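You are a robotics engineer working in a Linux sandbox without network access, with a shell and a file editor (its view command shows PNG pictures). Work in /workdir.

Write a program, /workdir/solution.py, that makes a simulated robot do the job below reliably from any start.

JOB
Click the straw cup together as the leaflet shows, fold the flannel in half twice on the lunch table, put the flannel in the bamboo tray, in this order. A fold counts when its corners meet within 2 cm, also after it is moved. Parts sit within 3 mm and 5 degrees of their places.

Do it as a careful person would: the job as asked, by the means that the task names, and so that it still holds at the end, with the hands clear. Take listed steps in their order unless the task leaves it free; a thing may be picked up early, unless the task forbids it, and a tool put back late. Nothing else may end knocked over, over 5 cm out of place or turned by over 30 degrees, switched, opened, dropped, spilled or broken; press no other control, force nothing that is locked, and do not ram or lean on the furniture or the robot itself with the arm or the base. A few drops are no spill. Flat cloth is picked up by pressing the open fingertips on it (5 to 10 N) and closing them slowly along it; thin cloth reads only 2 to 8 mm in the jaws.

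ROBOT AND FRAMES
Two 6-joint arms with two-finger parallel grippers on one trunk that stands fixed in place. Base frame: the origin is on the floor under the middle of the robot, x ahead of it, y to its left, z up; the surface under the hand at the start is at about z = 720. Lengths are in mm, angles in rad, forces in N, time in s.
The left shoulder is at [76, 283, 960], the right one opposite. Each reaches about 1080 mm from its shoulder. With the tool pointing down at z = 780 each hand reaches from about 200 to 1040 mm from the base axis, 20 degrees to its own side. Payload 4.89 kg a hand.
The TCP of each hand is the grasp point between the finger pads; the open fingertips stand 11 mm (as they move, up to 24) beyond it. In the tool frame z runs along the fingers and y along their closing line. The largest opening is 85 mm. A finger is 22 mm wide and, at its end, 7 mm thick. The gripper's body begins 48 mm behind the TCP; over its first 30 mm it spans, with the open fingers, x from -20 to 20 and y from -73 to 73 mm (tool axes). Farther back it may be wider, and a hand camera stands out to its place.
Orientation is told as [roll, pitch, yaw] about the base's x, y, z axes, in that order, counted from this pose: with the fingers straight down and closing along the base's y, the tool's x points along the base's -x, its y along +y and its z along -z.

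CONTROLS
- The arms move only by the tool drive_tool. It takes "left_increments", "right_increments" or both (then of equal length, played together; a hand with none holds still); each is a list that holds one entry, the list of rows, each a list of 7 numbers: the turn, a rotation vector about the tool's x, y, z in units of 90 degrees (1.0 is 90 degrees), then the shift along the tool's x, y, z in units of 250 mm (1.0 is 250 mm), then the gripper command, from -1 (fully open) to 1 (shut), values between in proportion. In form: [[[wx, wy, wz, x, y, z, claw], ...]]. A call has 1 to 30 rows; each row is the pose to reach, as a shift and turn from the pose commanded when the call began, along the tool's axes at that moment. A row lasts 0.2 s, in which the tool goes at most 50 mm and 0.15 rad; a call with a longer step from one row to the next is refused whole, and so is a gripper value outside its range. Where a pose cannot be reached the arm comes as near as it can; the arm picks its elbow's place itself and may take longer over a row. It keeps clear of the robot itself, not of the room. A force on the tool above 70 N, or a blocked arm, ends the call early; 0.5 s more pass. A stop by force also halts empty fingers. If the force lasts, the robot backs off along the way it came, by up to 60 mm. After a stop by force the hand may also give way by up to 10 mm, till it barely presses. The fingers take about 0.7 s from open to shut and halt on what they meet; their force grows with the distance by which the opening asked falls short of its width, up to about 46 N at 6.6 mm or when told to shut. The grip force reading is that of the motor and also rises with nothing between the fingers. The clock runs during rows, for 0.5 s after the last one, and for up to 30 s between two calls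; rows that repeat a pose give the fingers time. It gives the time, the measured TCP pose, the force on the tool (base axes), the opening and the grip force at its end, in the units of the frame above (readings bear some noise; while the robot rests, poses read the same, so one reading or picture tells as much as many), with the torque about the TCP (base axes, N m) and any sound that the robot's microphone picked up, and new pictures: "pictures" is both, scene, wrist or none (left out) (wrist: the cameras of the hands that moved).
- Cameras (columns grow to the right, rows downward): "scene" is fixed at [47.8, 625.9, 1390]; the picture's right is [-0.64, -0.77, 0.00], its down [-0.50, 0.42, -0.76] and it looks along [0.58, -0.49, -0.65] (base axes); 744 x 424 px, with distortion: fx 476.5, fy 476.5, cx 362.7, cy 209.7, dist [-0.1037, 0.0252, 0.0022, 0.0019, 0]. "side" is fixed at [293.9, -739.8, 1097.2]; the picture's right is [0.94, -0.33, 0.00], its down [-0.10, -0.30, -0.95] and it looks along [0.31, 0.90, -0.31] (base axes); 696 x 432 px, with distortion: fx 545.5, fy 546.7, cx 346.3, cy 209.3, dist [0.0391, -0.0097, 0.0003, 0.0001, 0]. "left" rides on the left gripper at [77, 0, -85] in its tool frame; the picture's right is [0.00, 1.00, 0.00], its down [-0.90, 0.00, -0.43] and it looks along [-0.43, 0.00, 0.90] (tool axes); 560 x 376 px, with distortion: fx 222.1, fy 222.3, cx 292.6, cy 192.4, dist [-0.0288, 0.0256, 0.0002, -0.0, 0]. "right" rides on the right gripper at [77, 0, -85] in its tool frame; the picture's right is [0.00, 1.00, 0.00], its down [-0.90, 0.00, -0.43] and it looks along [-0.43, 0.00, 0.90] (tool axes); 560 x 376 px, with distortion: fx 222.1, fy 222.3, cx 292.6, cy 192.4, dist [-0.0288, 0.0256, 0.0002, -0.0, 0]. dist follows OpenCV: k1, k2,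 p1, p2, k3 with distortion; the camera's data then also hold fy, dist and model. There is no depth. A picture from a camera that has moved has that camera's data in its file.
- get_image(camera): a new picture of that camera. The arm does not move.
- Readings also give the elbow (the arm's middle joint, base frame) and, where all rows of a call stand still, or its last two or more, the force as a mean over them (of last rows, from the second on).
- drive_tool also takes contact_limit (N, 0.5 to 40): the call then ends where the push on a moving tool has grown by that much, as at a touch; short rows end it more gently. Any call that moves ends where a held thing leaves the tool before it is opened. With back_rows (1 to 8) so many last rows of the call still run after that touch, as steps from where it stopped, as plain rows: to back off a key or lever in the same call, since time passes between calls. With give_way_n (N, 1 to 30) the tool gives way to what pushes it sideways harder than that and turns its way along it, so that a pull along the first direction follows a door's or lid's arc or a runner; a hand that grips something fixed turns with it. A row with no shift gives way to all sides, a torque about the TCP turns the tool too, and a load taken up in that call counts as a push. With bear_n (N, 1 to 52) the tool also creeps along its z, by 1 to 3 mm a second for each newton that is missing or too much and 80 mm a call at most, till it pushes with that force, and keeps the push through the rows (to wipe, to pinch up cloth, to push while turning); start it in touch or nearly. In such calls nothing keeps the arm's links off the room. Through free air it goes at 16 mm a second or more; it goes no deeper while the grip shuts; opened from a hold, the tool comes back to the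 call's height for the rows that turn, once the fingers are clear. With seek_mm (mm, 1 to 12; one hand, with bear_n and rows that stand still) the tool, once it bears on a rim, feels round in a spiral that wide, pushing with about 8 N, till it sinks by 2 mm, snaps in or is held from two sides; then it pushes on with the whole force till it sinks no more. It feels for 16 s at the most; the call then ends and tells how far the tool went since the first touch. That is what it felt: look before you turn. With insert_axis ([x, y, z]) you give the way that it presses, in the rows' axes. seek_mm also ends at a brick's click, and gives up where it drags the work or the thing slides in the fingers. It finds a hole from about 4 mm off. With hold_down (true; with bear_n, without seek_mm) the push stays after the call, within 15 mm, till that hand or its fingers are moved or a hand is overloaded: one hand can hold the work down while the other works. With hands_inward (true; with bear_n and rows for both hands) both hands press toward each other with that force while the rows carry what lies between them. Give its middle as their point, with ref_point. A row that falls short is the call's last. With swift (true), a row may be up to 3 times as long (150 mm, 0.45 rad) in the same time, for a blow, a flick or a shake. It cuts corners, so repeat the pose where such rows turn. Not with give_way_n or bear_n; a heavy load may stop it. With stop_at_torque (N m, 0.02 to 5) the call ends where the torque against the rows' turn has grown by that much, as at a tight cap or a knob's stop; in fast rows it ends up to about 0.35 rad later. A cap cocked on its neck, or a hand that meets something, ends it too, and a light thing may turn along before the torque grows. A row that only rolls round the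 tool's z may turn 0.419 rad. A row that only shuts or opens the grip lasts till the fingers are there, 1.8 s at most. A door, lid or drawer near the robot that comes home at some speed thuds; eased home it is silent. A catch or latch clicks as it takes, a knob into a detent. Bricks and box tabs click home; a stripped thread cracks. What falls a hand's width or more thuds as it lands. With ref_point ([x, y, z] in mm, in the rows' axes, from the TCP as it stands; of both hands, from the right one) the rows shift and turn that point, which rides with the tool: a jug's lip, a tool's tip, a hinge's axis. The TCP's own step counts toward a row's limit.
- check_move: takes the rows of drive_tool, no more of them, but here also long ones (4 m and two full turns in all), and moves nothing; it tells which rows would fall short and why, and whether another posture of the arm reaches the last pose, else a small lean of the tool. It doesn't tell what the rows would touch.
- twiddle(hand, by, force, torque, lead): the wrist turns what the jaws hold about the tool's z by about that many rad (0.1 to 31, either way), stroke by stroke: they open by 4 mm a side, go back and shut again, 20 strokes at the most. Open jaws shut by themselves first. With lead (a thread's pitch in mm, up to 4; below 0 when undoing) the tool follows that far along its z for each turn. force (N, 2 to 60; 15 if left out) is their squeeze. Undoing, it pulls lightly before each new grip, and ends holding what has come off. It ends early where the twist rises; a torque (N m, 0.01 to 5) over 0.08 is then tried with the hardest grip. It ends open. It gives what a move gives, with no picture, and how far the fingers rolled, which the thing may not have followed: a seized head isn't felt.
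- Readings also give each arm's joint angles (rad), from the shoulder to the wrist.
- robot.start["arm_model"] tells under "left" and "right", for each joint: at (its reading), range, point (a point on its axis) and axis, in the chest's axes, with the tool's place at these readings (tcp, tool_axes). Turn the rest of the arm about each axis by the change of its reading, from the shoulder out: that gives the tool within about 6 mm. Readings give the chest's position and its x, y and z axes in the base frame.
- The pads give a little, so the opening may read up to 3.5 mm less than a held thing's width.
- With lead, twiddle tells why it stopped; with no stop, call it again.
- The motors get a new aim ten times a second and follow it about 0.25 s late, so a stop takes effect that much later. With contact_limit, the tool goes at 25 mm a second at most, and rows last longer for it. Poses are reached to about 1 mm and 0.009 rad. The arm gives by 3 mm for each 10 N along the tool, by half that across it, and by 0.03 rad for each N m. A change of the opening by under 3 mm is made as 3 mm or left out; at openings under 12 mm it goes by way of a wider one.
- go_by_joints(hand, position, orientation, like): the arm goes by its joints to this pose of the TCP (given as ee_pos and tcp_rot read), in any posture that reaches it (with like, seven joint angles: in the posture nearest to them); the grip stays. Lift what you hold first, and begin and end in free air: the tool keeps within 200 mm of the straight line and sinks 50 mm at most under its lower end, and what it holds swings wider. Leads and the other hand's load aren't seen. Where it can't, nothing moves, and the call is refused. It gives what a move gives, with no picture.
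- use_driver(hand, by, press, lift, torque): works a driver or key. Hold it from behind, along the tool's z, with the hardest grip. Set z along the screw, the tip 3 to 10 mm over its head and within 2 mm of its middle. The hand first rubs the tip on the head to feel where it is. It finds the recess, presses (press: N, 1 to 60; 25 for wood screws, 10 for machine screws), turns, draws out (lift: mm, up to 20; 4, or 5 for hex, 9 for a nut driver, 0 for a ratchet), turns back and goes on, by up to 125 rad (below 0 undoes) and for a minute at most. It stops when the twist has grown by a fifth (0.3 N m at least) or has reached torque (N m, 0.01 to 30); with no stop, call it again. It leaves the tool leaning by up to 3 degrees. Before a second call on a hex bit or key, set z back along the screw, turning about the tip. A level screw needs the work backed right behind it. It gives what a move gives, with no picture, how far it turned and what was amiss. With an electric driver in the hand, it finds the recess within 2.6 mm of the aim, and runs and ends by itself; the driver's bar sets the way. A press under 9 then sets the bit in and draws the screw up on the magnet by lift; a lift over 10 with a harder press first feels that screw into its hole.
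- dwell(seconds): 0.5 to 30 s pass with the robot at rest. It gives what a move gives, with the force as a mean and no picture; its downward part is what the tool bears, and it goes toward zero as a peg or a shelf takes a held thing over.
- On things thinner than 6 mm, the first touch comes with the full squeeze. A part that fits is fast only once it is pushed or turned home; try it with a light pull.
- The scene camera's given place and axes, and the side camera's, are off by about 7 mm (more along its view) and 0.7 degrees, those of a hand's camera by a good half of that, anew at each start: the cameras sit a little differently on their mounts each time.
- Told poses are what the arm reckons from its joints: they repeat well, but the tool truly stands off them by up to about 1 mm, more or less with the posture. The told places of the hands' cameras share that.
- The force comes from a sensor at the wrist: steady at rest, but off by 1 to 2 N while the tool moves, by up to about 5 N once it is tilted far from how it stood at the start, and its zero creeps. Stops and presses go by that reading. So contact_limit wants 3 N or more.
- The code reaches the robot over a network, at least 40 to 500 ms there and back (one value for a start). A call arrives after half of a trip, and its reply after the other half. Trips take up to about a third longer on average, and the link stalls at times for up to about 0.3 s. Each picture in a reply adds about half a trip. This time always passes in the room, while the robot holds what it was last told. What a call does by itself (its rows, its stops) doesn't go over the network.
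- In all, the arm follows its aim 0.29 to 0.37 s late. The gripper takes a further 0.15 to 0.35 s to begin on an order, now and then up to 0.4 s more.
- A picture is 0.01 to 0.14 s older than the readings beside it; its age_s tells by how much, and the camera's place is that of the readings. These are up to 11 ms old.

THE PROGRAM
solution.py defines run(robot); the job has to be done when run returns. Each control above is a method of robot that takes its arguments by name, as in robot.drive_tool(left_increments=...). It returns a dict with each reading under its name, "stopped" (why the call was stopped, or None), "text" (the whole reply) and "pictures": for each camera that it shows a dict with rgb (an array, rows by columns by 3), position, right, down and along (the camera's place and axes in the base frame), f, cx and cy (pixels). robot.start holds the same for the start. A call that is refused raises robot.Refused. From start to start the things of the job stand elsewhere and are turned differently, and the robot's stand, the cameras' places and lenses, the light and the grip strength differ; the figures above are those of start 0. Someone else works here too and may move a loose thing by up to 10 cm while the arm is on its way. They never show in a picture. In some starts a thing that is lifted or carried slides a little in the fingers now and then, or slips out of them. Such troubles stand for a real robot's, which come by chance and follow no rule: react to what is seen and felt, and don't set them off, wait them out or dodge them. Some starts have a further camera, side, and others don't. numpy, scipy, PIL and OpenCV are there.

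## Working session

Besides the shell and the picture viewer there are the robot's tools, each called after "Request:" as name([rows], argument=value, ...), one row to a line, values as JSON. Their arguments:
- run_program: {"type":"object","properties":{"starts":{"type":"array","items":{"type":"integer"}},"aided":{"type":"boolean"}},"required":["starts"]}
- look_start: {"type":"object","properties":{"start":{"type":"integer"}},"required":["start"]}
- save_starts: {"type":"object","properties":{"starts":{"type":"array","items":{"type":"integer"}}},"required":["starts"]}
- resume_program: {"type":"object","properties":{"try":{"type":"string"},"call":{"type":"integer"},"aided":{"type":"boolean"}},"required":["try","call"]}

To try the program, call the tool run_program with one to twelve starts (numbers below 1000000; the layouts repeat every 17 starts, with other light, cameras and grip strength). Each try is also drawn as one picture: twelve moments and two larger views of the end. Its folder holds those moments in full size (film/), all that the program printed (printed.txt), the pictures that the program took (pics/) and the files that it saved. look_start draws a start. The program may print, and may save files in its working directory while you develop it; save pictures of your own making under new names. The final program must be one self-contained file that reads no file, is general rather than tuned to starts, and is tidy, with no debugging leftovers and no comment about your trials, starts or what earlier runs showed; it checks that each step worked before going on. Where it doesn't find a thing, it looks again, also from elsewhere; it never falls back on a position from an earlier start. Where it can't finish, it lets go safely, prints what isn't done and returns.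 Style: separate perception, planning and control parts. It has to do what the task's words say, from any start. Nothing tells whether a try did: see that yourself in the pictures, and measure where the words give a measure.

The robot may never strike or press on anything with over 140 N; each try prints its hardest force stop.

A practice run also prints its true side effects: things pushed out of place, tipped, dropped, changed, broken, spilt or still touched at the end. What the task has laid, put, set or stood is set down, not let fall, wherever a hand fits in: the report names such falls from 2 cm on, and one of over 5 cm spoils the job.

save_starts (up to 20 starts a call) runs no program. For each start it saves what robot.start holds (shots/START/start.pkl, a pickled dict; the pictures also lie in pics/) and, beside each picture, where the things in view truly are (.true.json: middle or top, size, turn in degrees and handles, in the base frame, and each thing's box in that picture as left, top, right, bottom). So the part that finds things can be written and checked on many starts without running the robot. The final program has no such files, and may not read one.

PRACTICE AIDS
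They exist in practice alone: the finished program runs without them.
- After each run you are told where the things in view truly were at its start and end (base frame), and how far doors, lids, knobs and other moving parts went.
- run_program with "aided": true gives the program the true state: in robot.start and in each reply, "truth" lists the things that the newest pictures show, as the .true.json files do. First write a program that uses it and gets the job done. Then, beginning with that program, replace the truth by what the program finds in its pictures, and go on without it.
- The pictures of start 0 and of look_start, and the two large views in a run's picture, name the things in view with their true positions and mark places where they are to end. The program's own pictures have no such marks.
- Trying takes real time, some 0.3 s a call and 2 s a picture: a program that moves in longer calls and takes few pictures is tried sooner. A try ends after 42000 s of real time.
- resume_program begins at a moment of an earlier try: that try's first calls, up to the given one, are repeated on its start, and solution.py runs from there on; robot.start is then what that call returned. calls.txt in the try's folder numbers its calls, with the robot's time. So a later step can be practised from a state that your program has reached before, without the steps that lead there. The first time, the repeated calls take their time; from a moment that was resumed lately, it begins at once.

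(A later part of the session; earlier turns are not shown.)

Request:
run_program(starts=[467,468,469,470,471,472,473,474,475,476,477,478], aided=true)

```text
start 467: the program ran to its end; ended at 374 s after 103 calls; force stops 0; side effects: none; picture: runs/060_start467/film.png
truly, at the start (base frame, mm): two-handled cup holder middle [749.0, 29.0, 756.0], turned -30.0 degrees; white cup liner middle [738.0, -119.0, 773.0], turned -91.0 degrees; purple name band middle [734.0, -215.0, 735.0], turned -91.0 degrees; blue straw middle [742.0, -292.0, 790.0], turned -91.0 degrees; yellow cup lid middle [648.0, -121.0, 742.0], turned -91.0 degrees; pink mouthpiece middle [642.0, -206.0, 743.0], turned -91.0 degrees; green straw cover middle [647.0, -276.0, 762.0], turned -91.0 degrees; flannel middle [696.0, 244.0, 739.0], its own corners [[599.0, 256.0, 723.0], [682.0, 183.0, 723.0], [871.0, 275.0, 723.0], [661.0, 351.0, 725.0]], 38% lying open; lunch table top [850.0, 150.0, 720.0], turned 180.0 degrees; cloth tray top [711.0, 452.0, 725.0], turned -101.0 degrees; cup parts board middle [693.0, -196.0, 742.0], turned -91.0 degrees; bamboo tray middle [711.0, 452.0, 729.0], turned -101.0 degrees
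truly, at the end (base frame, mm): two-handled cup holder middle [548.0, -373.0, 756.0], turned -90.0 degrees; white cup liner middle [738.0, -119.0, 773.0], turned -91.0 degrees; purple name band middle [734.0, -215.0, 735.0], turned -91.0 degrees; blue straw middle [742.0, -292.0, 790.0], turned -91.0 degrees; yellow cup lid middle [648.0, -121.0, 742.0], turned -91.0 degrees; pink mouthpiece middle [642.0, -206.0, 743.0], turned -91.0 degrees; green straw cover middle [647.0, -276.0, 762.0], turned -91.0 degrees; flannel middle [708.0, 452.0, 742.0], its own corners [[658.0, 525.0, 728.0], [653.0, 537.0, 749.0], [641.0, 519.0, 739.0], [661.0, 529.0, 733.0]], 25% lying open; lunch table top [850.0, 150.0, 720.0], turned 180.0 degrees; cloth tray top [711.0, 452.0, 725.0], turned -101.0 degrees; bamboo tray middle [711.0, 452.0, 729.0], turned -101.0 degrees; cup parts board middle [693.0, -196.0, 742.0], turned -91.0 degrees; straw cup leaflet middle [1020.0, 261.0, 853.0], turned -108.0 degrees

start 468: the program ran to its end; ended at 353 s after 98 calls; force stops 0; side effects: none; picture: runs/060_start468/film.png
truly, at the start (base frame, mm): two-handled cup holder middle [707.0, -201.0, 756.0], turned -3.0 degrees; white cup liner middle [687.0, -318.0, 773.0], turned -92.0 degrees; purple name band middle [681.0, -414.0, 735.0], turned -92.0 degrees; blue straw middle [686.0, -491.0, 790.0], turned -92.0 degrees; yellow cup lid middle [597.0, -318.0, 742.0], turned -92.0 degrees; pink mouthpiece middle [589.0, -403.0, 743.0], turned -92.0 degrees; green straw cover middle [592.0, -473.0, 762.0], turned -92.0 degrees; flannel middle [645.0, 45.0, 738.0], its own corners [[549.0, 57.0, 723.0], [632.0, -17.0, 723.0], [821.0, 76.0, 723.0],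 [611.0, 151.0, 725.0]], 38% lying open; lunch table top [800.0, -50.0, 720.0], turned 180.0 degrees; cloth tray top [546.0, 285.0, 725.0], turned -93.0 degrees; cup parts board middle [639.0, -394.0, 742.0], turned -92.0 degrees; bamboo tray middle [546.0, 285.0, 729.0], turned -93.0 degrees
truly, at the end (base frame, mm): two-handled cup holder middle [498.0, -570.0, 756.0], turned -90.0 degrees; white cup liner middle [687.0, -318.0, 773.0], turned -92.0 degrees; purple name band middle [681.0, -414.0, 735.0], turned -92.0 degrees; blue straw middle [686.0, -491.0, 790.0], turned -92.0 degrees; yellow cup lid middle [597.0, -318.0, 742.0], turned -92.0 degrees; pink mouthpiece middle [589.0, -403.0, 743.0], turned -92.0 degrees; green straw cover middle [592.0, -473.0, 762.0], turned -92.0 degrees; flannel middle [537.0, 280.0, 740.0], its own corners [[609.0, 352.0, 728.0], [604.0, 355.0, 749.0], [580.0, 350.0, 739.0], [608.0, 345.0, 736.0]], 25% lying open; lunch table top [800.0, -50.0, 720.0], turned 180.0 degrees; cloth tray top [546.0, 285.0, 725.0], turned -93.0 degrees; bamboo tray middle [546.0, 285.0, 729.0], turned -93.0 degrees; cup parts board middle [639.0, -394.0, 742.0], turned -92.0 degrees

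start 469: the program ran to its end; ended at 355 s after 98 calls; force stops 0; side effects: none; picture: runs/060_start469/film.png
truly, at the start (base frame, mm): two-handled cup holder middle [752.0, -77.0, 756.0], turned -5.0 degrees; white cup liner middle [800.0, -220.0, 769.0], turned 107.0 degrees; purple name band middle [737.0, -313.0, 735.0], turned -90.0 degrees; blue straw middle [745.0, -390.0, 790.0], turned -90.0 degrees; yellow cup lid middle [650.0, -220.0, 742.0], turned -90.0 degrees; pink mouthpiece middle [645.0, -305.0, 743.0], turned -90.0 degrees; green straw cover middle [650.0, -375.0, 762.0], turned -90.0 degrees; flannel middle [695.0, 145.0, 739.0], its own corners [[599.0, 156.0, 723.0], [682.0, 83.0, 723.0], [870.0, 173.0, 723.0], [658.0, 243.0, 744.0]], 37% lying open; lunch table top [850.0, 50.0, 720.0], turned 180.0 degrees; cloth tray top [637.0, 355.0, 725.0], turned -103.0 degrees; bamboo tray middle [637.0, 355.0, 729.0], turned -103.0 degrees
truly, at the end (base frame, mm): two-handled cup holder middle [548.0, -472.0, 756.0], turned -90.0 degrees; white cup liner middle [800.0, -220.0, 769.0], turned 107.0 degrees; purple name band middle [737.0, -313.0, 735.0], turned -90.0 degrees; blue straw middle [745.0, -390.0, 790.0], turned -90.0 degrees; yellow cup lid middle [650.0, -220.0, 742.0], turned -90.0 degrees; pink mouthpiece middle [645.0, -305.0, 743.0], turned -90.0 degrees; green straw cover middle [650.0, -375.0, 762.0], turned -90.0 degrees; flannel middle [635.0, 350.0, 740.0], its own corners [[587.0, 431.0, 728.0], [585.0, 433.0, 750.0], [577.0, 425.0, 739.0], [589.0, 435.0, 736.0]], 26% lying open; lunch table top [850.0, 50.0, 720.0], turned 180.0 degrees; cloth tray top [637.0, 355.0, 725.0], turned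 -103.0 degrees; bamboo tray middle [637.0, 355.0, 729.0], turned -103.0 degrees; cup parts board middle [695.0, -295.0, 742.0], turned -90.0 degrees; straw cup leaflet middle [1033.0, 112.0, 853.0], turned -80.0 degrees

start 470: the program ran to its end; ended at 342 s after 97 calls; force stops 0; side effects: none; picture: runs/060_start470/film.png
truly, at the start (base frame, mm): two-handled cup holder middle [714.0, -121.0, 756.0], turned 93.0 degrees; white cup liner middle [740.0, -267.0, 773.0], turned -90.0 degrees; purple name band middle [737.0, -363.0, 735.0], turned -90.0 degrees; blue straw middle [745.0, -440.0, 790.0], turned -90.0 degrees; yellow cup lid middle [650.0, -270.0, 742.0], turned -90.0 degrees; pink mouthpiece middle [645.0, -355.0, 743.0], turned -90.0 degrees; green straw cover middle [650.0, -425.0, 762.0], turned -90.0 degrees; flannel middle [695.0, 95.0, 738.0], its own corners [[599.0, 107.0, 723.0], [682.0, 33.0, 723.0], [871.0, 127.0, 723.0], [661.0, 202.0, 725.0]], 38% lying open; lunch table top [850.0, 0.0, 720.0], turned -180.0 degrees; cloth tray top [718.0, 350.0, 725.0], turned -112.0 degrees; bamboo tray middle [718.0, 350.0, 729.0], turned -112.0 degrees; cup parts board middle [695.0, -345.0, 742.0], turned -90.0 degrees
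truly, at the end (base frame, mm): two-handled cup holder middle [547.0, -520.0, 756.0], turned 90.0 degrees; white cup liner middle [740.0, -267.0, 773.0], turned -90.0 degrees; purple name band middle [737.0, -363.0, 735.0], turned -90.0 degrees; blue straw middle [745.0, -440.0, 790.0], turned -90.0 degrees; yellow cup lid middle [650.0, -270.0, 742.0], turned -90.0 degrees; pink mouthpiece middle [645.0, -355.0, 743.0], turned -90.0 degrees; green straw cover middle [650.0, -425.0, 762.0], turned -90.0 degrees; flannel middle [719.0, 344.0, 741.0], its own corners [[679.0, 432.0, 728.0], [677.0, 434.0, 746.0], [656.0, 412.0, 730.0], [687.0, 432.0, 736.0]], 26% lying open; lunch table top [850.0, 0.0, 720.0], turned -180.0 degrees; cloth tray top [718.0, 350.0, 725.0], turned -112.0 degrees; bamboo tray middle [718.0, 350.0, 729.0], turned -112.0 degrees; cup parts board middle [695.0, -345.0, 742.0], turned -90.0 degrees; straw cup leaflet middle [1015.0, -1.0, 853.0], turned -80.0 degrees

start 471: the program ran to its end; ended at 345 s after 98 calls; force stops 0; side effects: none; picture: runs/060_start471/film.png
truly, at the start (base frame, mm): two-handled cup holder middle [682.0, 9.0, 756.0], turned -168.0 degrees; white cup liner middle [690.0, -117.0, 773.0], turned -90.0 degrees; purple name band middle [687.0, -213.0, 735.0], turned -90.0 degrees; blue straw middle [695.0, -290.0, 790.0], turned -90.0 degrees; yellow cup lid middle [600.0, -120.0, 742.0], turned -90.0 degrees; pink mouthpiece middle [595.0, -205.0, 743.0], turned -90.0 degrees; green straw cover middle [600.0, -275.0, 762.0], turned -90.0 degrees; flannel middle [645.0, 245.0, 740.0], its own corners [[550.0, 258.0, 723.0], [632.0, 183.0, 723.0], [820.0, 278.0, 723.0], [613.0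, 352.0, 741.0]], 37% lying open; lunch table top [800.0, 150.0, 720.0], turned 180.0 degrees; cloth tray top [576.0, 444.0, 725.0], turned -111.0 degrees; cup parts board middle [645.0, -195.0, 742.0], turned -90.0 degrees; bamboo tray middle [576.0, 444.0, 729.0], turned -111.0 degrees
truly, at the end (base frame, mm): two-handled cup holder middle [498.0, -369.0, 756.0], turned -90.0 degrees; white cup liner middle [690.0, -117.0, 773.0], turned -90.0 degrees; purple name band middle [687.0, -213.0, 735.0], turned -90.0 degrees; blue straw middle [695.0, -290.0, 790.0], turned -90.0 degrees; yellow cup lid middle [600.0, -120.0, 742.0], turned -90.0 degrees; pink mouthpiece middle [595.0, -205.0, 743.0], turned -90.0 degrees; green straw cover middle [600.0, -275.0, 762.0], turned -90.0 degrees; flannel middle [580.0, 440.0, 740.0], its own corners [[537.0, 524.0, 728.0], [534.0, 523.0, 749.0], [534.0, 524.0, 742.0], [534.0, 524.0, 737.0]], 26% lying open; lunch table top [800.0, 150.0, 720.0], turned 180.0 degrees; cloth tray top [576.0, 444.0, 725.0], turned -111.0 degrees; bamboo tray middle [576.0, 444.0, 729.0], turned -111.0 degrees; cup parts board middle [645.0, -195.0, 742.0], turned -90.0 degrees; straw cup leaflet middle [982.0, 232.0, 853.0], turned -81.0 degrees

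start 472: the program ran to its end; ended at 360 s after 102 calls; force stops 0; side effects: none; picture: runs/060_start472/film.png
truly, at the start (base frame, mm): two-handled cup holder middle [603.0, -72.0, 756.0], turned 84.0 degrees; white cup liner middle [640.0, -217.0, 773.0], turned -90.0 degrees; purple name band middle [637.0, -313.0, 735.0], turned -90.0 degrees; blue straw middle [645.0, -390.0, 790.0], turned -90.0 degrees; yellow cup lid middle [550.0, -220.0, 742.0], turned -90.0 degrees; pink mouthpiece middle [545.0, -305.0, 743.0], turned -90.0 degrees; green straw cover middle [550.0, -375.0, 762.0], turned -90.0 degrees; flannel middle [595.0, 145.0, 738.0], its own corners [[499.0, 157.0, 723.0], [582.0, 83.0, 723.0], [771.0, 176.0, 723.0], [561.0, 251.0, 725.0]], 38% lying open; lunch table top [750.0, 50.0, 720.0], turned 180.0 degrees; cloth tray top [535.0, 386.0, 725.0], turned -96.0 degrees; cup parts board middle [595.0, -295.0, 742.0], turned -90.0 degrees; bamboo tray middle [535.0, 386.0, 729.0], turned -96.0 degrees; straw cup leaflet middle [922.0, -15.0, 853.0], turned -89.0 degrees
truly, at the end (base frame, mm): two-handled cup holder middle [448.0, -471.0, 756.0], turned 90.0 degrees; white cup liner middle [640.0, -217.0, 773.0], turned -90.0 degrees; purple name band middle [637.0, -313.0, 735.0], turned -90.0 degrees; blue straw middle [645.0, -390.0, 790.0], turned -90.0 degrees; yellow cup lid middle [550.0, -220.0, 742.0], turned -90.0 degrees; pink mouthpiece middle [545.0, -305.0, 743.0], turned -90.0 degrees; green straw cover middle [550.0, -375.0, 762.0], turned -90.0 degrees; flannel middle [523.0, 381.0, 739.0], its own corners [[589.0, 444.0, 728.0], [601.0, 445.0, 751.0], [608.0, 444.0, 739.0], [592.0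, 446.0, 733.0]], 27% lying open; lunch table top [750.0, 50.0, 720.0], turned 180.0 degrees; cloth tray top [535.0, 386.0, 725.0], turned -96.0 degrees; bamboo tray middle [535.0, 386.0, 729.0], turned -96.0 degrees; cup parts board middle [595.0, -295.0, 742.0], turned -90.0 degrees

start 473: the program ran to its end; ended at 374 s after 104 calls; force stops 0; side effects: none; picture: runs/060_start473/film.png
truly, at the start (base frame, mm): two-handled cup holder middle [623.0, -136.0, 756.0], turned 17.0 degrees; white cup liner middle [640.0, -267.0, 773.0], turned -90.0 degrees; purple name band middle [637.0, -363.0, 735.0], turned -90.0 degrees; blue straw middle [645.0, -440.0, 790.0], turned -90.0 degrees; yellow cup lid middle [550.0, -270.0, 742.0], turned -90.0 degrees; pink mouthpiece middle [699.0, -269.0, 728.0], turned -23.0 degrees; green straw cover middle [550.0, -425.0, 762.0], turned -90.0 degrees; flannel middle [596.0, 94.0, 739.0], its own corners [[500.0, 107.0, 723.0], [582.0, 33.0, 723.0], [770.0, 128.0, 723.0], [566.0, 200.0, 724.0]], 36% lying open; lunch table top [750.0, 0.0, 720.0], turned -180.0 degrees; cloth tray top [584.0, 307.0, 725.0], turned -105.0 degrees; cup parts board middle [595.0, -345.0, 742.0], turned -90.0 degrees; bamboo tray middle [584.0, 307.0, 729.0], turned -105.0 degrees; straw cup leaflet middle [914.0, 86.0, 853.0], turned -83.0 degrees
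truly, at the end (base frame, mm): two-handled cup holder middle [447.0, -520.0, 756.0], turned 90.0 degrees; white cup liner middle [640.0, -267.0, 773.0], turned -90.0 degrees; purple name band middle [637.0, -363.0, 735.0], turned -90.0 degrees; blue straw middle [645.0, -440.0, 790.0], turned -90.0 degrees; yellow cup lid middle [550.0, -270.0, 742.0], turned -90.0 degrees; pink mouthpiece middle [699.0, -269.0, 728.0], turned -23.0 degrees; green straw cover middle [550.0, -425.0, 762.0], turned -90.0 degrees; flannel middle [581.0, 302.0, 740.0], its own corners [[533.0, 386.0, 728.0], [533.0, 386.0, 750.0], [525.0, 375.0, 740.0], [533.0, 386.0, 737.0]], 26% lying open; lunch table top [750.0, 0.0, 720.0], turned -180.0 degrees; cloth tray top [584.0, 307.0, 725.0], turned -105.0 degrees; bamboo tray middle [584.0, 307.0, 729.0], turned -105.0 degrees; cup parts board middle [595.0, -345.0, 742.0], turned -90.0 degrees; straw cup leaflet middle [914.0, 86.0, 853.0], turned -83.0 degrees

start 474: the program ran to its end; ended at 357 s after 103 calls; force stops 0; side effects: none; picture: runs/060_start474/film.png
truly, at the start (base frame, mm): two-handled cup holder middle [709.0, -54.0, 756.0], turned 176.0 degrees; white cup liner middle [690.0, -167.0, 773.0], turned -90.0 degrees; purple name band middle [687.0, -263.0, 735.0], turned -90.0 degrees; blue straw middle [695.0, -340.0, 790.0], turned -90.0 degrees; yellow cup lid middle [600.0, -170.0, 742.0], turned -90.0 degrees; pink mouthpiece middle [595.0, -255.0, 743.0], turned -90.0 degrees; green straw cover middle [600.0, -325.0, 762.0], turned -90.0 degrees; flannel middle [645.0, 195.0, 739.0], its own corners [[550.0, 207.0, 723.0], [632.0, 133.0, 723.0], [819.0, 223.0, 723.0], [607.0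, 297.0, 740.0]], 36% lying open; lunch table top [800.0, 100.0, 720.0], turned 180.0 degrees; cloth tray top [599.0, 415.0, 725.0], turned -111.0 degrees; bamboo tray middle [599.0, 415.0, 729.0], turned -111.0 degrees; cup parts board middle [645.0, -245.0, 742.0], turned -90.0 degrees; straw cup leaflet middle [974.0, 219.0, 853.0], turned -77.0 degrees
truly, at the end (base frame, mm): two-handled cup holder middle [496.0, -420.0, 756.0], turned 90.0 degrees; white cup liner middle [690.0, -167.0, 773.0], turned -90.0 degrees; purple name band middle [687.0, -263.0, 735.0], turned -90.0 degrees; blue straw middle [695.0, -340.0, 790.0], turned -90.0 degrees; yellow cup lid middle [600.0, -170.0, 742.0], turned -90.0 degrees; pink mouthpiece middle [595.0, -255.0, 743.0], turned -90.0 degrees; green straw cover middle [600.0, -325.0, 762.0], turned -90.0 degrees; flannel middle [597.0, 413.0, 739.0], its own corners [[559.0, 499.0, 728.0], [553.0, 494.0, 756.0], [560.0, 503.0, 740.0], [559.0, 502.0, 734.0]], 27% lying open; lunch table top [800.0, 100.0, 720.0], turned 180.0 degrees; cloth tray top [599.0, 415.0, 725.0], turned -111.0 degrees; bamboo tray middle [599.0, 415.0, 729.0], turned -111.0 degrees; cup parts board middle [645.0, -245.0, 742.0], turned -90.0 degrees; straw cup leaflet middle [974.0, 219.0, 853.0], turned -77.0 degrees

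start 475: the program ran to its end; ended at 334 s after 98 calls; force stops 0; side effects: none; picture: runs/060_start475/film.png
truly, at the start (base frame, mm): two-handled cup holder middle [776.0, -101.0, 756.0], turned -129.0 degrees; white cup liner middle [755.0, -272.0, 773.0], turned -96.0 degrees; purple name band middle [742.0, -367.0, 735.0], turned -96.0 degrees; blue straw middle [742.0, -445.0, 790.0], turned -96.0 degrees; yellow cup lid middle [665.0, -265.0, 742.0], turned -96.0 degrees; pink mouthpiece middle [651.0, -349.0, 743.0], turned -96.0 degrees; green straw cover middle [649.0, -419.0, 762.0], turned -96.0 degrees; flannel middle [695.0, 95.0, 738.0], its own corners [[599.0, 107.0, 723.0], [682.0, 33.0, 723.0], [871.0, 126.0, 723.0], [661.0, 201.0, 725.0]], 38% lying open; lunch table top [850.0, 0.0, 720.0], turned 180.0 degrees; cloth tray top [654.0, 338.0, 725.0], turned -57.0 degrees; bamboo tray middle [654.0, 338.0, 729.0], turned -57.0 degrees; cup parts board middle [702.0, -345.0, 742.0], turned -96.0 degrees
truly, at the end (base frame, mm): two-handled cup holder middle [547.0, -527.0, 756.0], turned -90.0 degrees; white cup liner middle [755.0, -272.0, 773.0], turned -96.0 degrees; purple name band middle [742.0, -367.0, 735.0], turned -96.0 degrees; blue straw middle [742.0, -445.0, 790.0], turned -96.0 degrees; yellow cup lid middle [665.0, -265.0, 742.0], turned -96.0 degrees; pink mouthpiece middle [651.0, -349.0, 743.0], turned -96.0 degrees; green straw cover middle [649.0, -419.0, 762.0], turned -96.0 degrees; flannel middle [653.0, 327.0, 739.0], its own corners [[677.0, 420.0, 728.0], [668.0, 423.0, 749.0], [673.0, 422.0, 741.0], [675.0, 419.0, 734.0]], 27% lying open; lunch table top [850.0, 0.0, 720.0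], turned 180.0 degrees; cloth tray top [654.0, 338.0, 725.0], turned -57.0 degrees; bamboo tray middle [654.0, 338.0, 729.0], turned -57.0 degrees; cup parts board middle [702.0, -345.0, 742.0], turned -96.0 degrees

start 476: the program ran to its end; ended at 353 s after 98 calls; force stops 0; side effects: none; picture: runs/060_start476/film.png
truly, at the start (base frame, mm): two-handled cup holder middle [649.0, -45.0, 756.0], turned -11.0 degrees; white cup liner middle [646.0, -169.0, 773.0], turned -93.0 degrees; purple name band middle [639.0, -264.0, 735.0], turned -93.0 degrees; blue straw middle [644.0, -342.0, 790.0], turned -93.0 degrees; yellow cup lid middle [556.0, -168.0, 742.0], turned -93.0 degrees; pink mouthpiece middle [548.0, -252.0, 743.0], turned -93.0 degrees; green straw cover middle [549.0, -322.0, 762.0], turned -93.0 degrees; flannel middle [595.0, 195.0, 738.0], its own corners [[499.0, 207.0, 723.0], [582.0, 133.0, 723.0], [771.0, 226.0, 723.0], [561.0, 301.0, 725.0]], 38% lying open; lunch table top [750.0, 100.0, 720.0], turned 180.0 degrees; cloth tray top [519.0, 421.0, 725.0], turned -70.0 degrees; cup parts board middle [598.0, -245.0, 742.0], turned -93.0 degrees; bamboo tray middle [519.0, 421.0, 729.0], turned -70.0 degrees
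truly, at the end (base frame, mm): two-handled cup holder middle [447.0, -424.0, 756.0], turned -90.0 degrees; white cup liner middle [646.0, -169.0, 773.0], turned -93.0 degrees; purple name band middle [639.0, -264.0, 735.0], turned -93.0 degrees; blue straw middle [644.0, -342.0, 790.0], turned -93.0 degrees; yellow cup lid middle [556.0, -168.0, 742.0], turned -93.0 degrees; pink mouthpiece middle [548.0, -252.0, 743.0], turned -93.0 degrees; green straw cover middle [549.0, -322.0, 762.0], turned -93.0 degrees; flannel middle [507.0, 416.0, 740.0], its own corners [[536.0, 499.0, 728.0], [540.0, 514.0, 747.0], [557.0, 507.0, 735.0], [533.0, 505.0, 734.0]], 28% lying open; lunch table top [750.0, 100.0, 720.0], turned 180.0 degrees; cloth tray top [519.0, 421.0, 725.0], turned -70.0 degrees; bamboo tray middle [519.0, 421.0, 729.0], turned -70.0 degrees; cup parts board middle [598.0, -245.0, 742.0], turned -93.0 degrees; straw cup leaflet middle [914.0, 163.0, 853.0], turned -75.0 degrees

start 477: the program ran to its end; ended at 320 s after 97 calls; force stops 0; side effects: none; picture: runs/060_start477/film.png
truly, at the start (base frame, mm): two-handled cup holder middle [673.0, -20.0, 756.0], turned 111.0 degrees; white cup liner middle [690.0, -167.0, 773.0], turned -90.0 degrees; purple name band middle [687.0, -263.0, 735.0], turned -90.0 degrees; blue straw middle [695.0, -340.0, 790.0], turned -90.0 degrees; yellow cup lid middle [600.0, -170.0, 742.0], turned -90.0 degrees; pink mouthpiece middle [595.0, -255.0, 743.0], turned -90.0 degrees; green straw cover middle [600.0, -325.0, 762.0], turned -90.0 degrees; flannel middle [645.0, 195.0, 738.0], its own corners [[549.0, 207.0, 723.0], [632.0, 133.0, 723.0], [821.0, 226.0, 723.0], [611.0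, 301.0, 725.0]], 38% lying open; lunch table top [800.0, 100.0, 720.0], turned 180.0 degrees; cloth tray top [665.0, 436.0, 725.0], turned -86.0 degrees; cup parts board middle [645.0, -245.0, 742.0], turned -90.0 degrees; bamboo tray middle [665.0, 436.0, 729.0], turned -86.0 degrees
truly, at the end (base frame, mm): two-handled cup holder middle [497.0, -420.0, 756.0], turned 90.0 degrees; white cup liner middle [690.0, -167.0, 773.0], turned -90.0 degrees; purple name band middle [687.0, -263.0, 735.0], turned -90.0 degrees; blue straw middle [695.0, -340.0, 790.0], turned -90.0 degrees; yellow cup lid middle [600.0, -170.0, 742.0], turned -90.0 degrees; pink mouthpiece middle [595.0, -255.0, 743.0], turned -90.0 degrees; green straw cover middle [600.0, -325.0, 762.0], turned -90.0 degrees; flannel middle [662.0, 439.0, 739.0], its own corners [[718.0, 517.0, 728.0], [728.0, 511.0, 747.0], [697.0, 520.0, 739.0], [720.0, 516.0, 736.0]], 25% lying open; lunch table top [800.0, 100.0, 720.0], turned 180.0 degrees; cloth tray top [665.0, 436.0, 725.0], turned -86.0 degrees; bamboo tray middle [665.0, 436.0, 729.0], turned -86.0 degrees; cup parts board middle [645.0, -245.0, 742.0], turned -90.0 degrees

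start 478: the program ran to its end; ended at 407 s after 104 calls; force stops 0; side effects: none; picture: runs/060_start478/film.png
truly, at the start (base frame, mm): two-handled cup holder middle [623.0, -55.0, 756.0], turned -2.0 degrees; white cup liner middle [590.0, -217.0, 773.0], turned -90.0 degrees; purple name band middle [587.0, -313.0, 735.0], turned -90.0 degrees; blue straw middle [595.0, -390.0, 790.0], turned -90.0 degrees; yellow cup lid middle [500.0, -220.0, 742.0], turned -90.0 degrees; pink mouthpiece middle [495.0, -305.0, 743.0], turned -90.0 degrees; green straw cover middle [500.0, -375.0, 762.0], turned -90.0 degrees; flannel middle [545.0, 143.0, 740.0], its own corners [[450.0, 157.0, 723.0], [532.0, 83.0, 723.0], [719.0, 176.0, 723.0], [507.0, 241.0, 757.0]], 35% lying open; lunch table top [700.0, 50.0, 720.0], turned 180.0 degrees; cloth tray top [563.0, 322.0, 725.0], turned -93.0 degrees; bamboo tray middle [563.0, 322.0, 729.0], turned -93.0 degrees; cup parts board middle [545.0, -295.0, 742.0], turned -90.0 degrees; straw cup leaflet middle [868.0, 147.0, 853.0], turned -104.0 degrees
truly, at the end (base frame, mm): two-handled cup holder middle [396.0, -474.0, 756.0], turned -90.0 degrees; white cup liner middle [590.0, -217.0, 773.0], turned -90.0 degrees; purple name band middle [587.0, -313.0, 735.0], turned -90.0 degrees; blue straw middle [595.0, -390.0, 790.0], turned -90.0 degrees; yellow cup lid middle [500.0, -220.0, 742.0], turned -90.0 degrees; pink mouthpiece middle [495.0, -305.0, 743.0], turned -90.0 degrees; green straw cover middle [500.0, -375.0, 762.0], turned -90.0 degrees; flannel middle [558.0, 325.0, 740.0], its own corners [[628.0, 388.0, 728.0], [621.0, 395.0, 757.0], [623.0, 396.0, 741.0], [630.0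, 391.0, 740.0]], 26% lying open; lunch table top [700.0, 50.0, 720.0], turned 180.0 degrees; cloth tray top [563.0, 322.0, 725.0], turned -93.0 degrees; bamboo tray middle [563.0, 322.0, 729.0], turned -93.0 degrees; cup parts board middle [545.0, -295.0, 742.0], turned -90.0 degrees; straw cup leaflet middle [868.0, 147.0, 853.0], turned -104.0 degrees
```

```bash
cd /workdir; ls runs | tail -14; python3 tmp/reg.py 060; python3 tmp/reg2.py 060 | head -20
```

```text
059_start465
059_start466
060_start467
060_start468
060_start469
060_start470
060_start471
060_start472
060_start473
060_start474
060_start475
060_start476
060_start477
060_start478
060_start467 [-6.4  5.6 10.6 34.8 16.  13. ] [-4.3  5.8  8.1 -1.6 -8.6 10.5 20.6] [-2.3  4.4 15.8 -8.6  6.8 11.1 22.4]
060_start468 [-16.    1.1  -2.6  57.   14.   16. ] [-15.    0.6 -11.3 -26.3 -10.9  -4.3  28.6] [ -6.9  -1.4  -0.4 -29.1   3.3  -4.8  29.1]
060_start469 [-7.8 -2.7  8.1 33.8 24.  17. ] [ -4.1   0.4   6.8 -11.1  -4.6  -2.7  15.8] [-1.   4.3  8.4 -8.1  2.4  1.5 15.6]
060_start470 [-12.3   2.9  13.3  40.4  16.   17. ] [-12.5   2.1   9.9 -24.8  -7.9  -1.2  35. ] [ -7.6   2.3  16.1 -25.9   2.5   1.3  36.9]
060_start471 [-4.8 -2.5  4.6 36.6 24.  11. ] [ 0.8  1.2 -1.  -0.2 -9.8  3.3 10.8] [ 2.9 -0.9  2.9 -0.9  2.6 -1.8  3.2]
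060_start472 [ 0.7  4.1  6.7 35.5 14.  12. ] [ 0.7  5.1 -2.2 18.9 -7.9 13.5 19. ] [ 2.2  2.8  1.5 18.9  1.9 11.9 19. ]
060_start473 [ 0.   0.   7.9 40.5 16.  17. ] [  0.9   1.1   6.3 -12.4  -5.9  -1.6  16.3] [ -0.    0.    5.2 -12.6  -0.    0.   13.6]
060_start474 [-3.   0.9  2.5 34.1 16.  14. ] [-2.1  0.9 -6.2  3.6 -5.9 -1.4  7.2] [ 1.1  2.8  0.5  4.1  3.9 -6.8 11.4]
060_start475 [-3.8 -6.1  3.7 35.2 17.  14. ] [-2.6 -5.2 -2.6 -5.2 -8.6 -5.7 10.3] [ 0.2 -2.2  3.8 -2.3  7.4 -5.9  9.5]
060_start476 [ 4.   0.1  5.4 33.1 16.  12. ] [ 3.9  1.2 -2.  18.9 -0.4  7.  19. ] [ 6.7 -0.3 -1.3 22.4 12.1  9.8 24.1]
060_start477 [-1.1  4.  11.2 46.2 16.  18. ] [ -0.5   5.    7.4 -14.3 -15.    9.6  32.8] [ -1.3   1.8   6.6 -20.2  -7.7   8.8  32.3]
060_start478 [-6.9 -1.5  2.9 40.3 26.  18. ] [-1.2  1.9  1.6 -5.9 -5.7 -3.6  8.2] [ 3.   2.   8.  -5.   7.  -7.   9.9]
mean [-4.8  0.5  6.2 39.  17.9 14.9 -3.   1.7  1.2 -5.  -7.6  2.  18.6 -0.3  1.3  5.6 -5.6  3.5  1.5 18.9]
sd   [ 5.4  3.2  4.2  6.6  4.   2.4  5.3  2.8  6.3 13.8  3.5  6.3  8.9  3.9  2.1  5.5 15.1  4.6  6.9  9.8]
third lat [ 1.3  1.7 -1.5 -1.   0.5 -1.4 -5. ] sd 13.8 res 3.2
third-top lat [ 0.7  0.4 -1.9 -1.3  0.  -0.  -7. ] sd 11.5 res 2.4
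tray third lat [ 1.4  1.1 -1.7 -1.3  0.3 -1.1 -5.6] sd 15.1 res 4.4
tray max [-0.4  0.6  1.   0.5 -1.   0.4 18.9] sd 9.8 res 4.7
467   34.8   -1.6  -12.1   -2.0   -3.0    4.0   -2.0    3.0    2.0   -3.0   -9.0   34.0   13.0  283.0  283.0    1.0    3.9    3.1    5.5
468   57.0  -26.3  -22.0   -5.0   -1.0    5.0   -4.0    3.0  -25.0   -4.0  -17.0   54.0   16.0  290.1  287.0    3.0   -0.4    4.1    5.2
469   33.8  -11.1   -8.4   -4.0   -7.0    3.0   -6.0    3.0    7.0    1.0    0.0   41.0   17.0  293.4  292.8   21.0    4.9    2.4    4.7
470   40.4  -24.8  -23.5   -5.0   -1.0    6.0   -3.0    3.0    2.0   -7.0  -10.0   33.0   17.0  286.4  287.1    6.0    5.3    4.5    5.0
471   36.6   -0.2   -3.5   -3.0   -3.0    5.0   -4.0    3.0    1.0    0.0   -4.0   39.0   11.0  293.0  290.8   21.0    5.3    2.4    4.8
472   35.5   18.9    5.4   -3.0   -3.0    3.0   -4.0    3.0   -1.0    2.0   -7.0   40.0   12.0  288.2  284.1    9.0    3.8    2.9    4.5
473   40.5  -12.4  -10.8   -5.0   -2.0    1.0   -4.0    3.0    2.0    1.0   -3.0   43.0   17.0  288.0  283.0    4.0    3.0    2.9    4.8
474   34.1    3.6    5.0   -2.0   -2.0    3.0   -3.0    3.0    3.0    0.0    1.0   36.0   14.0  291.0  283.0   -4.0    2.6    2.4    4.5
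475   35.2   -5.2    0.5   -1.0   -6.0    7.0   -6.0    3.0    5.0   -1.0    1.0   40.0   14.0  287.0  290.1    9.0    2.2    2.8    4.5
476   33.1   18.9   11.9   -5.0   -1.0    6.0   -2.0    3.0    1.0    2.0    0.0   36.0   12.0  289.0  287.0   -5.0    1.0    2.3    4.5
477   46.2  -14.3  -23.9   -6.0    0.0   -1.0   -1.0    3.0    3.0    0.0   -3.0   46.0   18.0  293.0  290.1   -8.0    1.0    2.3    5.0
478   40.3   -5.9   -2.3   -7.0   -1.0    5.0   -3.0    3.0    1.0   -1.0    2.0   40.0   18.0  290.2  286.1    8.0    4.4    3.5    5.8
         s    lat lat-top    nrx    nry    frx    fry    frz  lowdx  lowdy   topx   topy   topz farlen sidelen  shear     hd      g   feel
avg   39.0   -5.0   -7.0   -4.0   -2.5    3.9   -3.5    3.0    0.1   -0.8   -4.1   40.2   14.9  289.4  287.0    5.4    3.1    3.0    4.9
sd     6.6   13.8   11.5    1.7    2.0    2.2    1.4    0.0    7.8    2.5    5.5    5.5    2.4    3.0    3.2    8.8    1.8    0.7    0.4
c s   10.0   -6.9   -7.1   -5.0    5.0   -1.8    1.5    nan   -8.2   -4.5   -6.5    8.2    4.9    1.7    0.4   -2.3   -5.4    5.4    4.8
c l   -6.9   10.0    8.9    3.4   -1.1    0.9    1.2    nan    3.4    7.0    4.4   -4.4   -7.4   -0.7   -2.5   -0.7    0.5   -6.0   -4.6
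s 8 sd 4.2 res 2.4 nrx -0.57(0.97) nry 1.30(1.97) frx -0.95(0.64) fry -1.41(2.75)
s 8 sd 4.2 res 0.0 nrx 0.83(nan) nry 1.94(nan) frx -1.76(nan) fry -0.47(nan) hd 3.12(0.00) shear -0.42(0.00) farlen -1.60(0.00) sidelen 1.72(0.00) g 4.31(0.00)
topx 8 sd 2.1 res 1.8 nrx -0.25(0.70) nry -0.46(1.42) frx 0.49(0.46) fry 0.49(1.98)
numpy/lib/_function_base_impl.py:3065: RuntimeWarning: invalid value encountered in divide
  c /= stddev[:, None]
numpy/lib/_function_base_impl.py:3066: RuntimeWarning: invalid value encountered in divide
  c /= stddev[None, :]
/workdir/tmp/reg2.py:27: RuntimeWarning: invalid value encountered in sqrt
  se=np.sqrt(np.diag(np.linalg.inv(X.T@X))*r.var()*len(K)/(len(K)-len(w)))
/workdir/tmp/reg2.py:27: RuntimeWarning: divide by zero encountered in divide
  se=np.sqrt(np.diag(np.linalg.inv(X.T@X))*r.var()*len(K)/(len(K)-len(w)))
```

```bash
cd /workdir; for b in 050 051 052 053 054 056 058; do echo $b $(ls -d runs/${b}_* | wc -l) $(ls runs/${b}_*/log.txt 2>/dev/null | wc -l); done; python3 tmp/reg.py 053 054 058 | cut -c1-170; python3 tmp/reg2.py 053 054 058 2>/dev/null| tail -62
```

```text
050 1 1
051 1 1
052 12 12
053 12 12
054 12 12
056 2 2
058 12 12
053_start413 [-5.7 -4.5 -1.  38.  22.  17. ] [-0.8 -2.1 -6.8 -2.6 -3.7 -3.3  7.3] [ 1.1 -1.9 -0.8 -3.1  9.7 -9.3 13.5]
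053_start414 [-1.8 -7.1 -3.1 35.9 18.  20. ] [ 0.5 -5.  -4.7 -3.4 -5.1  0.5  7.8] [ 0.9 -3.9 -1.5 -2.4  6.3 -0.6  8. ]
053_start416 [-0.9 -2.1  0.3 31.1 17.  15. ] [ 0.1 -1.  -6.  -0.3 -3.7 -5.2  6.4] [ 2.7 -1.7 -4.6  2.1  4.9 -5.3 12.1]
053_start417 [ 3.1 -0.7  5.1 31.6 14.  13. ] [ 5.1 -0.2  4.  12.8 -1.5  8.9 13.4] [ 6.1 -3.9  5.7 12.1  9.8 10.2 16. ]
053_start418 [-3.7 -3.4  9.  31.  24.  12. ] [  1.9   2.1  -4.1  16.8 -11.8  11.2  17.3] [ 3.2  0.3 -1.3 15.8  0.2  9.2 16.1]
053_start419 [ 3.3 -5.8  5.3 28.4 14.  12. ] [ 3.3 -3.7  0.1 10.   1.3 -3.9 14.1] [ 4.5 -5.6 -0.3 15.8  9.5  0.2 22. ]
053_start420 [-2.9 -1.3  1.3 33.4 22.  17. ] [-0.2  2.  -4.3  2.5 -4.7 -2.5  6.4] [ 3.6  4.   1.7  4.7  3.9 -6.8 11.7]
053_start421 [ 0.2 -3.   1.2 33.1 13.  13. ] [ 0.2 -3.  -6.1  1.5 -6.5  5.5 10.8] [ 4.6 -5.3  0.9 -2.1 13.1  1.1 13.2]
053_start422 [ 1.2 -2.9  3.2 28.3 14.  14. ] [ 3.3 -2.7  0.1  9.1  1.2 -1.9 12.2] [ 3.6 -2.6 -1.1 11.3  9.  -0.5 15.6]
053_start425 [-2.8 -5.1  5.8 36.2 17.  20. ] [-1.3 -5.2  5.1 -8.4 -6.8 -1.9 13.6] [-0.7 -3.5 11.5 -9.3  7.8  2.2 14.8]
053_start427 [-5.1  0.6  3.5 35.3 23.  15. ] [-0.3  4.  -2.8 -2.2 -4.8 -2.4  7.8] [  2.9   2.1   6.1  -2.8   5.3 -11.9  14.1]
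053_start432 [-2.4  3.8 12.5 35.4 16.  24. ] [ -0.3   3.   -0.   19.1 -11.6   4.8  19.1] [ 4.2  3.3  3.5 19.8  3.1  7.2 20.1]
054_start423 [-0.9 -6.   2.1 39.1 15.  13. ] [ 0.3 -6.  -4.6 -8.2 -5.  -0.2  9.4] [  2.2  -2.8  -9.1 -11.8  -5.4  -3.5  14.9]
054_start424 [ 1.  -2.   8.6 34.1 18.  14. ] [ 3.   0.1 -0.3 11.  -5.1  3.9 11.4] [ 6.7 -2.7  5.4 13.4  7.1  7.3 16.1]
054_start426 [ 3.3 -4.8  3.8 37.3 16.  15. ] [ 4.3 -3.6  0.6 -7.  -4.4 -6.4  9.2] [  8.3  -3.2   7.  -10.4   8.  -10.3  13. ]
054_start428 [ 1.3 -6.9 -3.7 35.9 15.  18. ] [ 1.5 -5.9 -6.4 -7.6 -3.8 -2.3  9.9] [ 2.1 -6.7 -7.2 -5.7  4.  -3.6 11.4]
054_start429 [-3.8 -7.1  1.1 39.  19.  18. ] [ -0.5  -6.1   1.3 -16.9  -5.5  -6.5  17. ] [  0.7  -3.1   2.  -16.4   0.9  -5.3  16.6]
054_start430 [-3.7 -3.3  5.4 31.5 25.  12. ] [ 1.7  2.3 -1.5  3.8 -9.2  0.8 11. ] [ 3.9  1.3  2.7  4.2  2.1 -0.8  5.1]
054_start431 [ 0.1 -6.   6.3 33.1 14.  14. ] [ 1.2 -5.  -0.4  8.  -5.   0.8 13. ] [ 4.9 -8.1  2.6  6.7  5.4  3.3 15. ]
054_start433 [-2.2  1.8  0.9 35.3 16.  19. ] [-1.2  1.9 -7.4  3.2 -8.  -0.9  8.1] [ 4.1  0.5  1.4  2.8  0.3 -5.1  8. ]
054_start434 [ 3.1 -2.9  8.2 33.2 14.  14. ] [ 4.3 -3.7  5.8  3.4 -3.1  0.8  9.2] [ 6.6 -7.5  9.1 -1.2 10.1 -1.2 10.2]
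054_start435 [-5.9 -1.5  0.4 32.1 23.  15. ] [ -3.1   0.8 -12.5   7.1 -10.   -0.7  14.4] [ -0.9   6.3 -10.   12.   -1.8   1.4  15.6]
054_start437 [-22.1   1.2  -4.9  49.9  24.   26. ] [-19.1   1.   -6.2 -15.4 -10.4   7.4  23.2] [-15.2   1.9   2.6 -17.7   3.2   3.2  26.4]
054_start449 [ 3.   0.2  8.2 28.6 16.  17. ] [ 4.1 -0.5  7.7  2.9 -4.1  0.5 12. ] [ 7.4 -4.2 15.5  0.   9.3 -3.7 15.5]
mean [-1.8 -2.9  3.3 34.5 17.9 16.1  0.3 -1.5 -2.1  1.6 -5.5  0.3 11.8  2.8 -2.   1.7  1.6  5.2 -0.9 14.4]
sd   [ 5.1  2.9  4.3  4.4  3.8  3.6  4.5  3.1  4.7  9.1  3.4  4.5  4.1  4.4  3.6  5.9 10.2  4.3  5.8  4.4]
third lat [-0.6  0.8  0.8 -1.4 -0.3 -0.2  1.6] sd 9.1 res 4.8
third-top lat [ 0.2  0.5  0.4 -1.3  0.2  0.2  1.4] sd 8.1 res 4.1
tray third lat [-0.7  0.6  0.7 -2.  -0.2  0.1  1.6] sd 10.2 res 5.8
tray max [-1.1 -0.2  0.5 -0.1 -0.9 -0.1 14.4] sd 4.4 res 3.2
413   38.0   -2.6    0.8   -3.0    1.0    6.0   -5.0    3.0    3.0   -1.0    4.0   36.0   17.0  290.2  289.1    6.0    4.5    2.4    4.8
414   35.9   -3.4   -4.0   -5.0   -1.0    6.0   -4.0    3.0    1.0   -1.0    8.0   36.0   20.0  285.0  287.0   -3.0    1.8    2.3    4.5
416   31.1   -0.3    4.9   -4.0   -1.0    4.0   -5.0    3.0    3.0    1.0    5.0   33.0   15.0  286.1  290.0    0.0    3.2    2.4    5.0
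417   31.6   12.8    3.9   -6.0    1.0    3.0   -3.0    3.0    1.0    2.0   -1.0   32.0   13.0  289.3  284.2   11.0    5.4    2.2    4.8
418   31.0   16.8    5.5   -7.0   -2.0    2.0   -2.0    3.0    1.0    2.0   -4.0   34.0   12.0  294.4  288.2   10.0    5.6    2.8    4.2
419   28.4   10.0   13.9   -5.0   -3.0    4.0   -3.0    3.0    1.0    2.0   -1.0   33.0   12.0  285.1  288.0    5.0    3.4    2.4    5.2
420   33.4    2.5    5.1   -2.0   -3.0    0.0   -1.0    3.0    5.0    0.0    2.0   36.0   17.0  293.4  285.3   13.0    6.4    2.3    4.3
421   33.1    1.5   -4.0   -4.0    0.0    5.0   -3.0    3.0    4.0    0.0    5.0   33.0   13.0  287.0  289.0   -3.0    3.2    2.3    4.2
422   28.3    9.1   10.9   -7.0   -1.0    6.0   -1.0    3.0    0.0    0.0    2.0   29.0   14.0  283.0  281.0    2.0    3.8    3.5    4.8
425   36.2   -8.4   -6.5   -6.0   -5.0    4.0   -6.0    3.0    3.0    0.0    2.0   41.0   20.0  289.2  291.1    9.0    2.0    3.6    4.0
427   35.3   -2.2    0.1   -3.0   -2.0    3.0   -4.0    3.0    3.0    1.0    0.0   38.0   15.0  293.0  284.1    7.0    4.1    2.3    5.0
432   35.4   19.1   14.3   -9.0    0.0  -17.0  -10.0   11.0  -17.0   -9.0  -24.0   25.0   24.0  252.3  287.6   30.0    5.7    6.0    6.2
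423   39.1   -8.2   -8.0   -5.0   -1.0    2.0   -6.0    3.0    1.0   -1.0    3.0   39.0   13.0  287.0  290.0   -5.0    1.4    2.4    4.5
424   34.1   11.0    7.1   -6.0   -3.0    1.0   -3.0    3.0    2.0    2.0   -1.0   39.0   14.0  290.0  291.0    0.0    0.6    2.4    4.5
426   37.3   -7.0   -0.5   -6.0   -1.0    4.0   -2.0    3.0    2.0    0.0    2.0   38.0   15.0  285.2  289.1    6.0    3.4    2.4    5.2
428   35.9   -7.6   -5.2   -4.0   -2.0    7.0    0.0    3.0    1.0   -1.0    7.0   37.0   18.0  283.0  282.0   -5.0    2.8    3.6    4.8
429   39.0  -16.9  -10.5   -5.0   -2.0    5.0   -6.0    3.0    0.0   -1.0    3.0   40.0   18.0  288.0  287.0   -4.0    1.4    3.6    4.5
430   31.5    3.8    3.1   -3.0   -2.0    3.0   -1.0    3.0    2.0    0.0   -3.0   33.0   12.0  291.1  284.1    8.0    4.7    3.7    4.5
431   33.1    8.0    7.2   -5.0   -2.0    5.0    0.0    3.0    3.0    0.0    1.0   35.0   14.0  291.0  290.1   -7.0    1.2    2.3    4.2
433   35.3    3.2    4.1   -2.0   -2.0    1.0   -4.0    3.0    5.0    1.0    2.0   38.0   19.0  289.4  284.4   15.0    6.7    2.9    4.2
434   33.2    3.4    2.7   -7.0    1.0    2.0    0.0    3.0    1.0    2.0   -1.0   34.0   14.0  289.0  289.0   -2.0    1.4    3.7    4.2
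435   32.1    7.1    7.8   -1.0   -2.0    5.0   -4.0    3.0    2.0    1.0    0.0   35.0   15.0  291.1  284.3   12.0    4.7    3.5    5.8
437   49.9  -15.4  -22.8   -2.0   -6.0   -1.0  -10.0    3.0  -21.0   -4.0  -16.0   52.0   26.0  291.7  291.3   27.0    2.2    2.8    5.8
449   28.6    2.9    2.4   -3.0    2.0   -1.0    2.0    3.0   -1.0    0.0   -8.0   26.0   17.0  280.2  288.3   13.0    3.7    3.1    5.0
         s    lat lat-top    nrx    nry    frx    fry    frz  lowdx  lowdy   topx   topy   topz farlen sidelen  shear     hd      g   feel
avg   34.5    1.6    1.3   -4.6   -1.5    2.5   -3.4    3.3    0.2   -0.2   -0.5   35.5   16.1  286.9  287.3    6.0    3.5    3.0    4.8
sd     4.4    9.1    8.1    1.9    1.8    4.6    2.9    1.6    6.0    2.3    6.9    5.2    3.6    8.0    2.9    9.4    1.7    0.8    0.5
c s   10.0   -6.9   -8.1    2.0   -4.5   -1.2   -6.6    0.5   -5.4   -4.8   -2.1    8.2    6.7    0.7    3.6    2.3   -2.9   -0.0    2.1
c l   -6.9   10.0    8.7   -3.8    3.2   -3.8    2.5    4.0    0.4    1.0   -3.2   -7.0   -3.7   -2.9   -2.0    2.3    4.6    1.9    0.8
s 21 sd 3.0 res 2.7 nrx 0.12(0.40) nry 0.18(0.48) frx 0.05(0.37) fry -0.73(0.35)
s 21 sd 3.0 res 2.4 nrx 0.48(0.56) nry 0.32(0.61) frx -0.15(0.53) fry -0.67(0.46) hd -0.56(1.20) shear -0.07(0.29) farlen 0.10(0.32) sidelen 0.01(0.41) g 0.43(1.55)
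topx 21 sd 3.0 res 2.3 nrx 0.32(0.35) nry 0.19(0.42) frx 0.87(0.32) fry -0.33(0.30)
topx 21 sd 3.0 res 1.6 nrx 0.64(0.38) nry -0.11(0.41) frx 0.29(0.36) fry -0.33(0.31) hd 0.58(0.82) shear -0.25(0.19) farlen -0.47(0.22) sidelen 0.11(0.28) g -0.58(1.06)
topy 21 sd 2.9 res 2.2 nrx 0.01(0.33) nry -0.78(0.40) frx -0.21(0.31) fry -0.67(0.29)
topy 21 sd 2.9 res 1.9 nrx 0.42(0.46) nry -0.53(0.49) frx -0.32(0.43) fry -0.53(0.37) hd -0.99(0.97) shear 0.06(0.23) farlen 0.08(0.26) sidelen 0.00(0.33) g 0.17(1.26)
lat 21 sd 8.2 res 6.8 nrx -0.36(1.02) nry 0.48(1.22) frx -1.40(0.94) fry 1.79(0.89)
lat 21 sd 8.2 res 5.6 nrx -1.50(1.32) nry 0.24(1.43) frx 0.19(1.25) fry 1.93(1.08) hd -0.05(2.81) shear 0.51(0.67) farlen 0.59(0.76) sidelen -0.17(0.96) g -4.17(3.65)
lat-top 21 sd 6.2 res 5.4 nrx 0.30(0.81) nry -0.22(0.97) frx -0.61(0.74) fry 1.46(0.71)
lat-top 21 sd 6.2 res 4.6 nrx -0.00(1.09) nry -0.13(1.18) frx 0.21(1.03) fry 1.88(0.89) hd -0.95(2.32) shear 0.68(0.55) farlen -0.22(0.63) sidelen 0.04(0.79) g -3.16(3.01)
lat 21 sd 8.2 res 4.2 s -1.71(0.41) topx -0.85(0.45) topz -0.17(0.58)
lat 21 sd 8.2 res 3.7 topy -1.53(0.48) topx -0.61(0.62) topz -0.02(0.68) nrx -0.24(0.81) nry -0.64(0.87) lowdx 0.89(0.99) lowdy 3.01(1.46)
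lat-top 21 sd 6.2 res 3.3 s -1.59(0.32) topx -0.52(0.35) topz 0.27(0.45)
```

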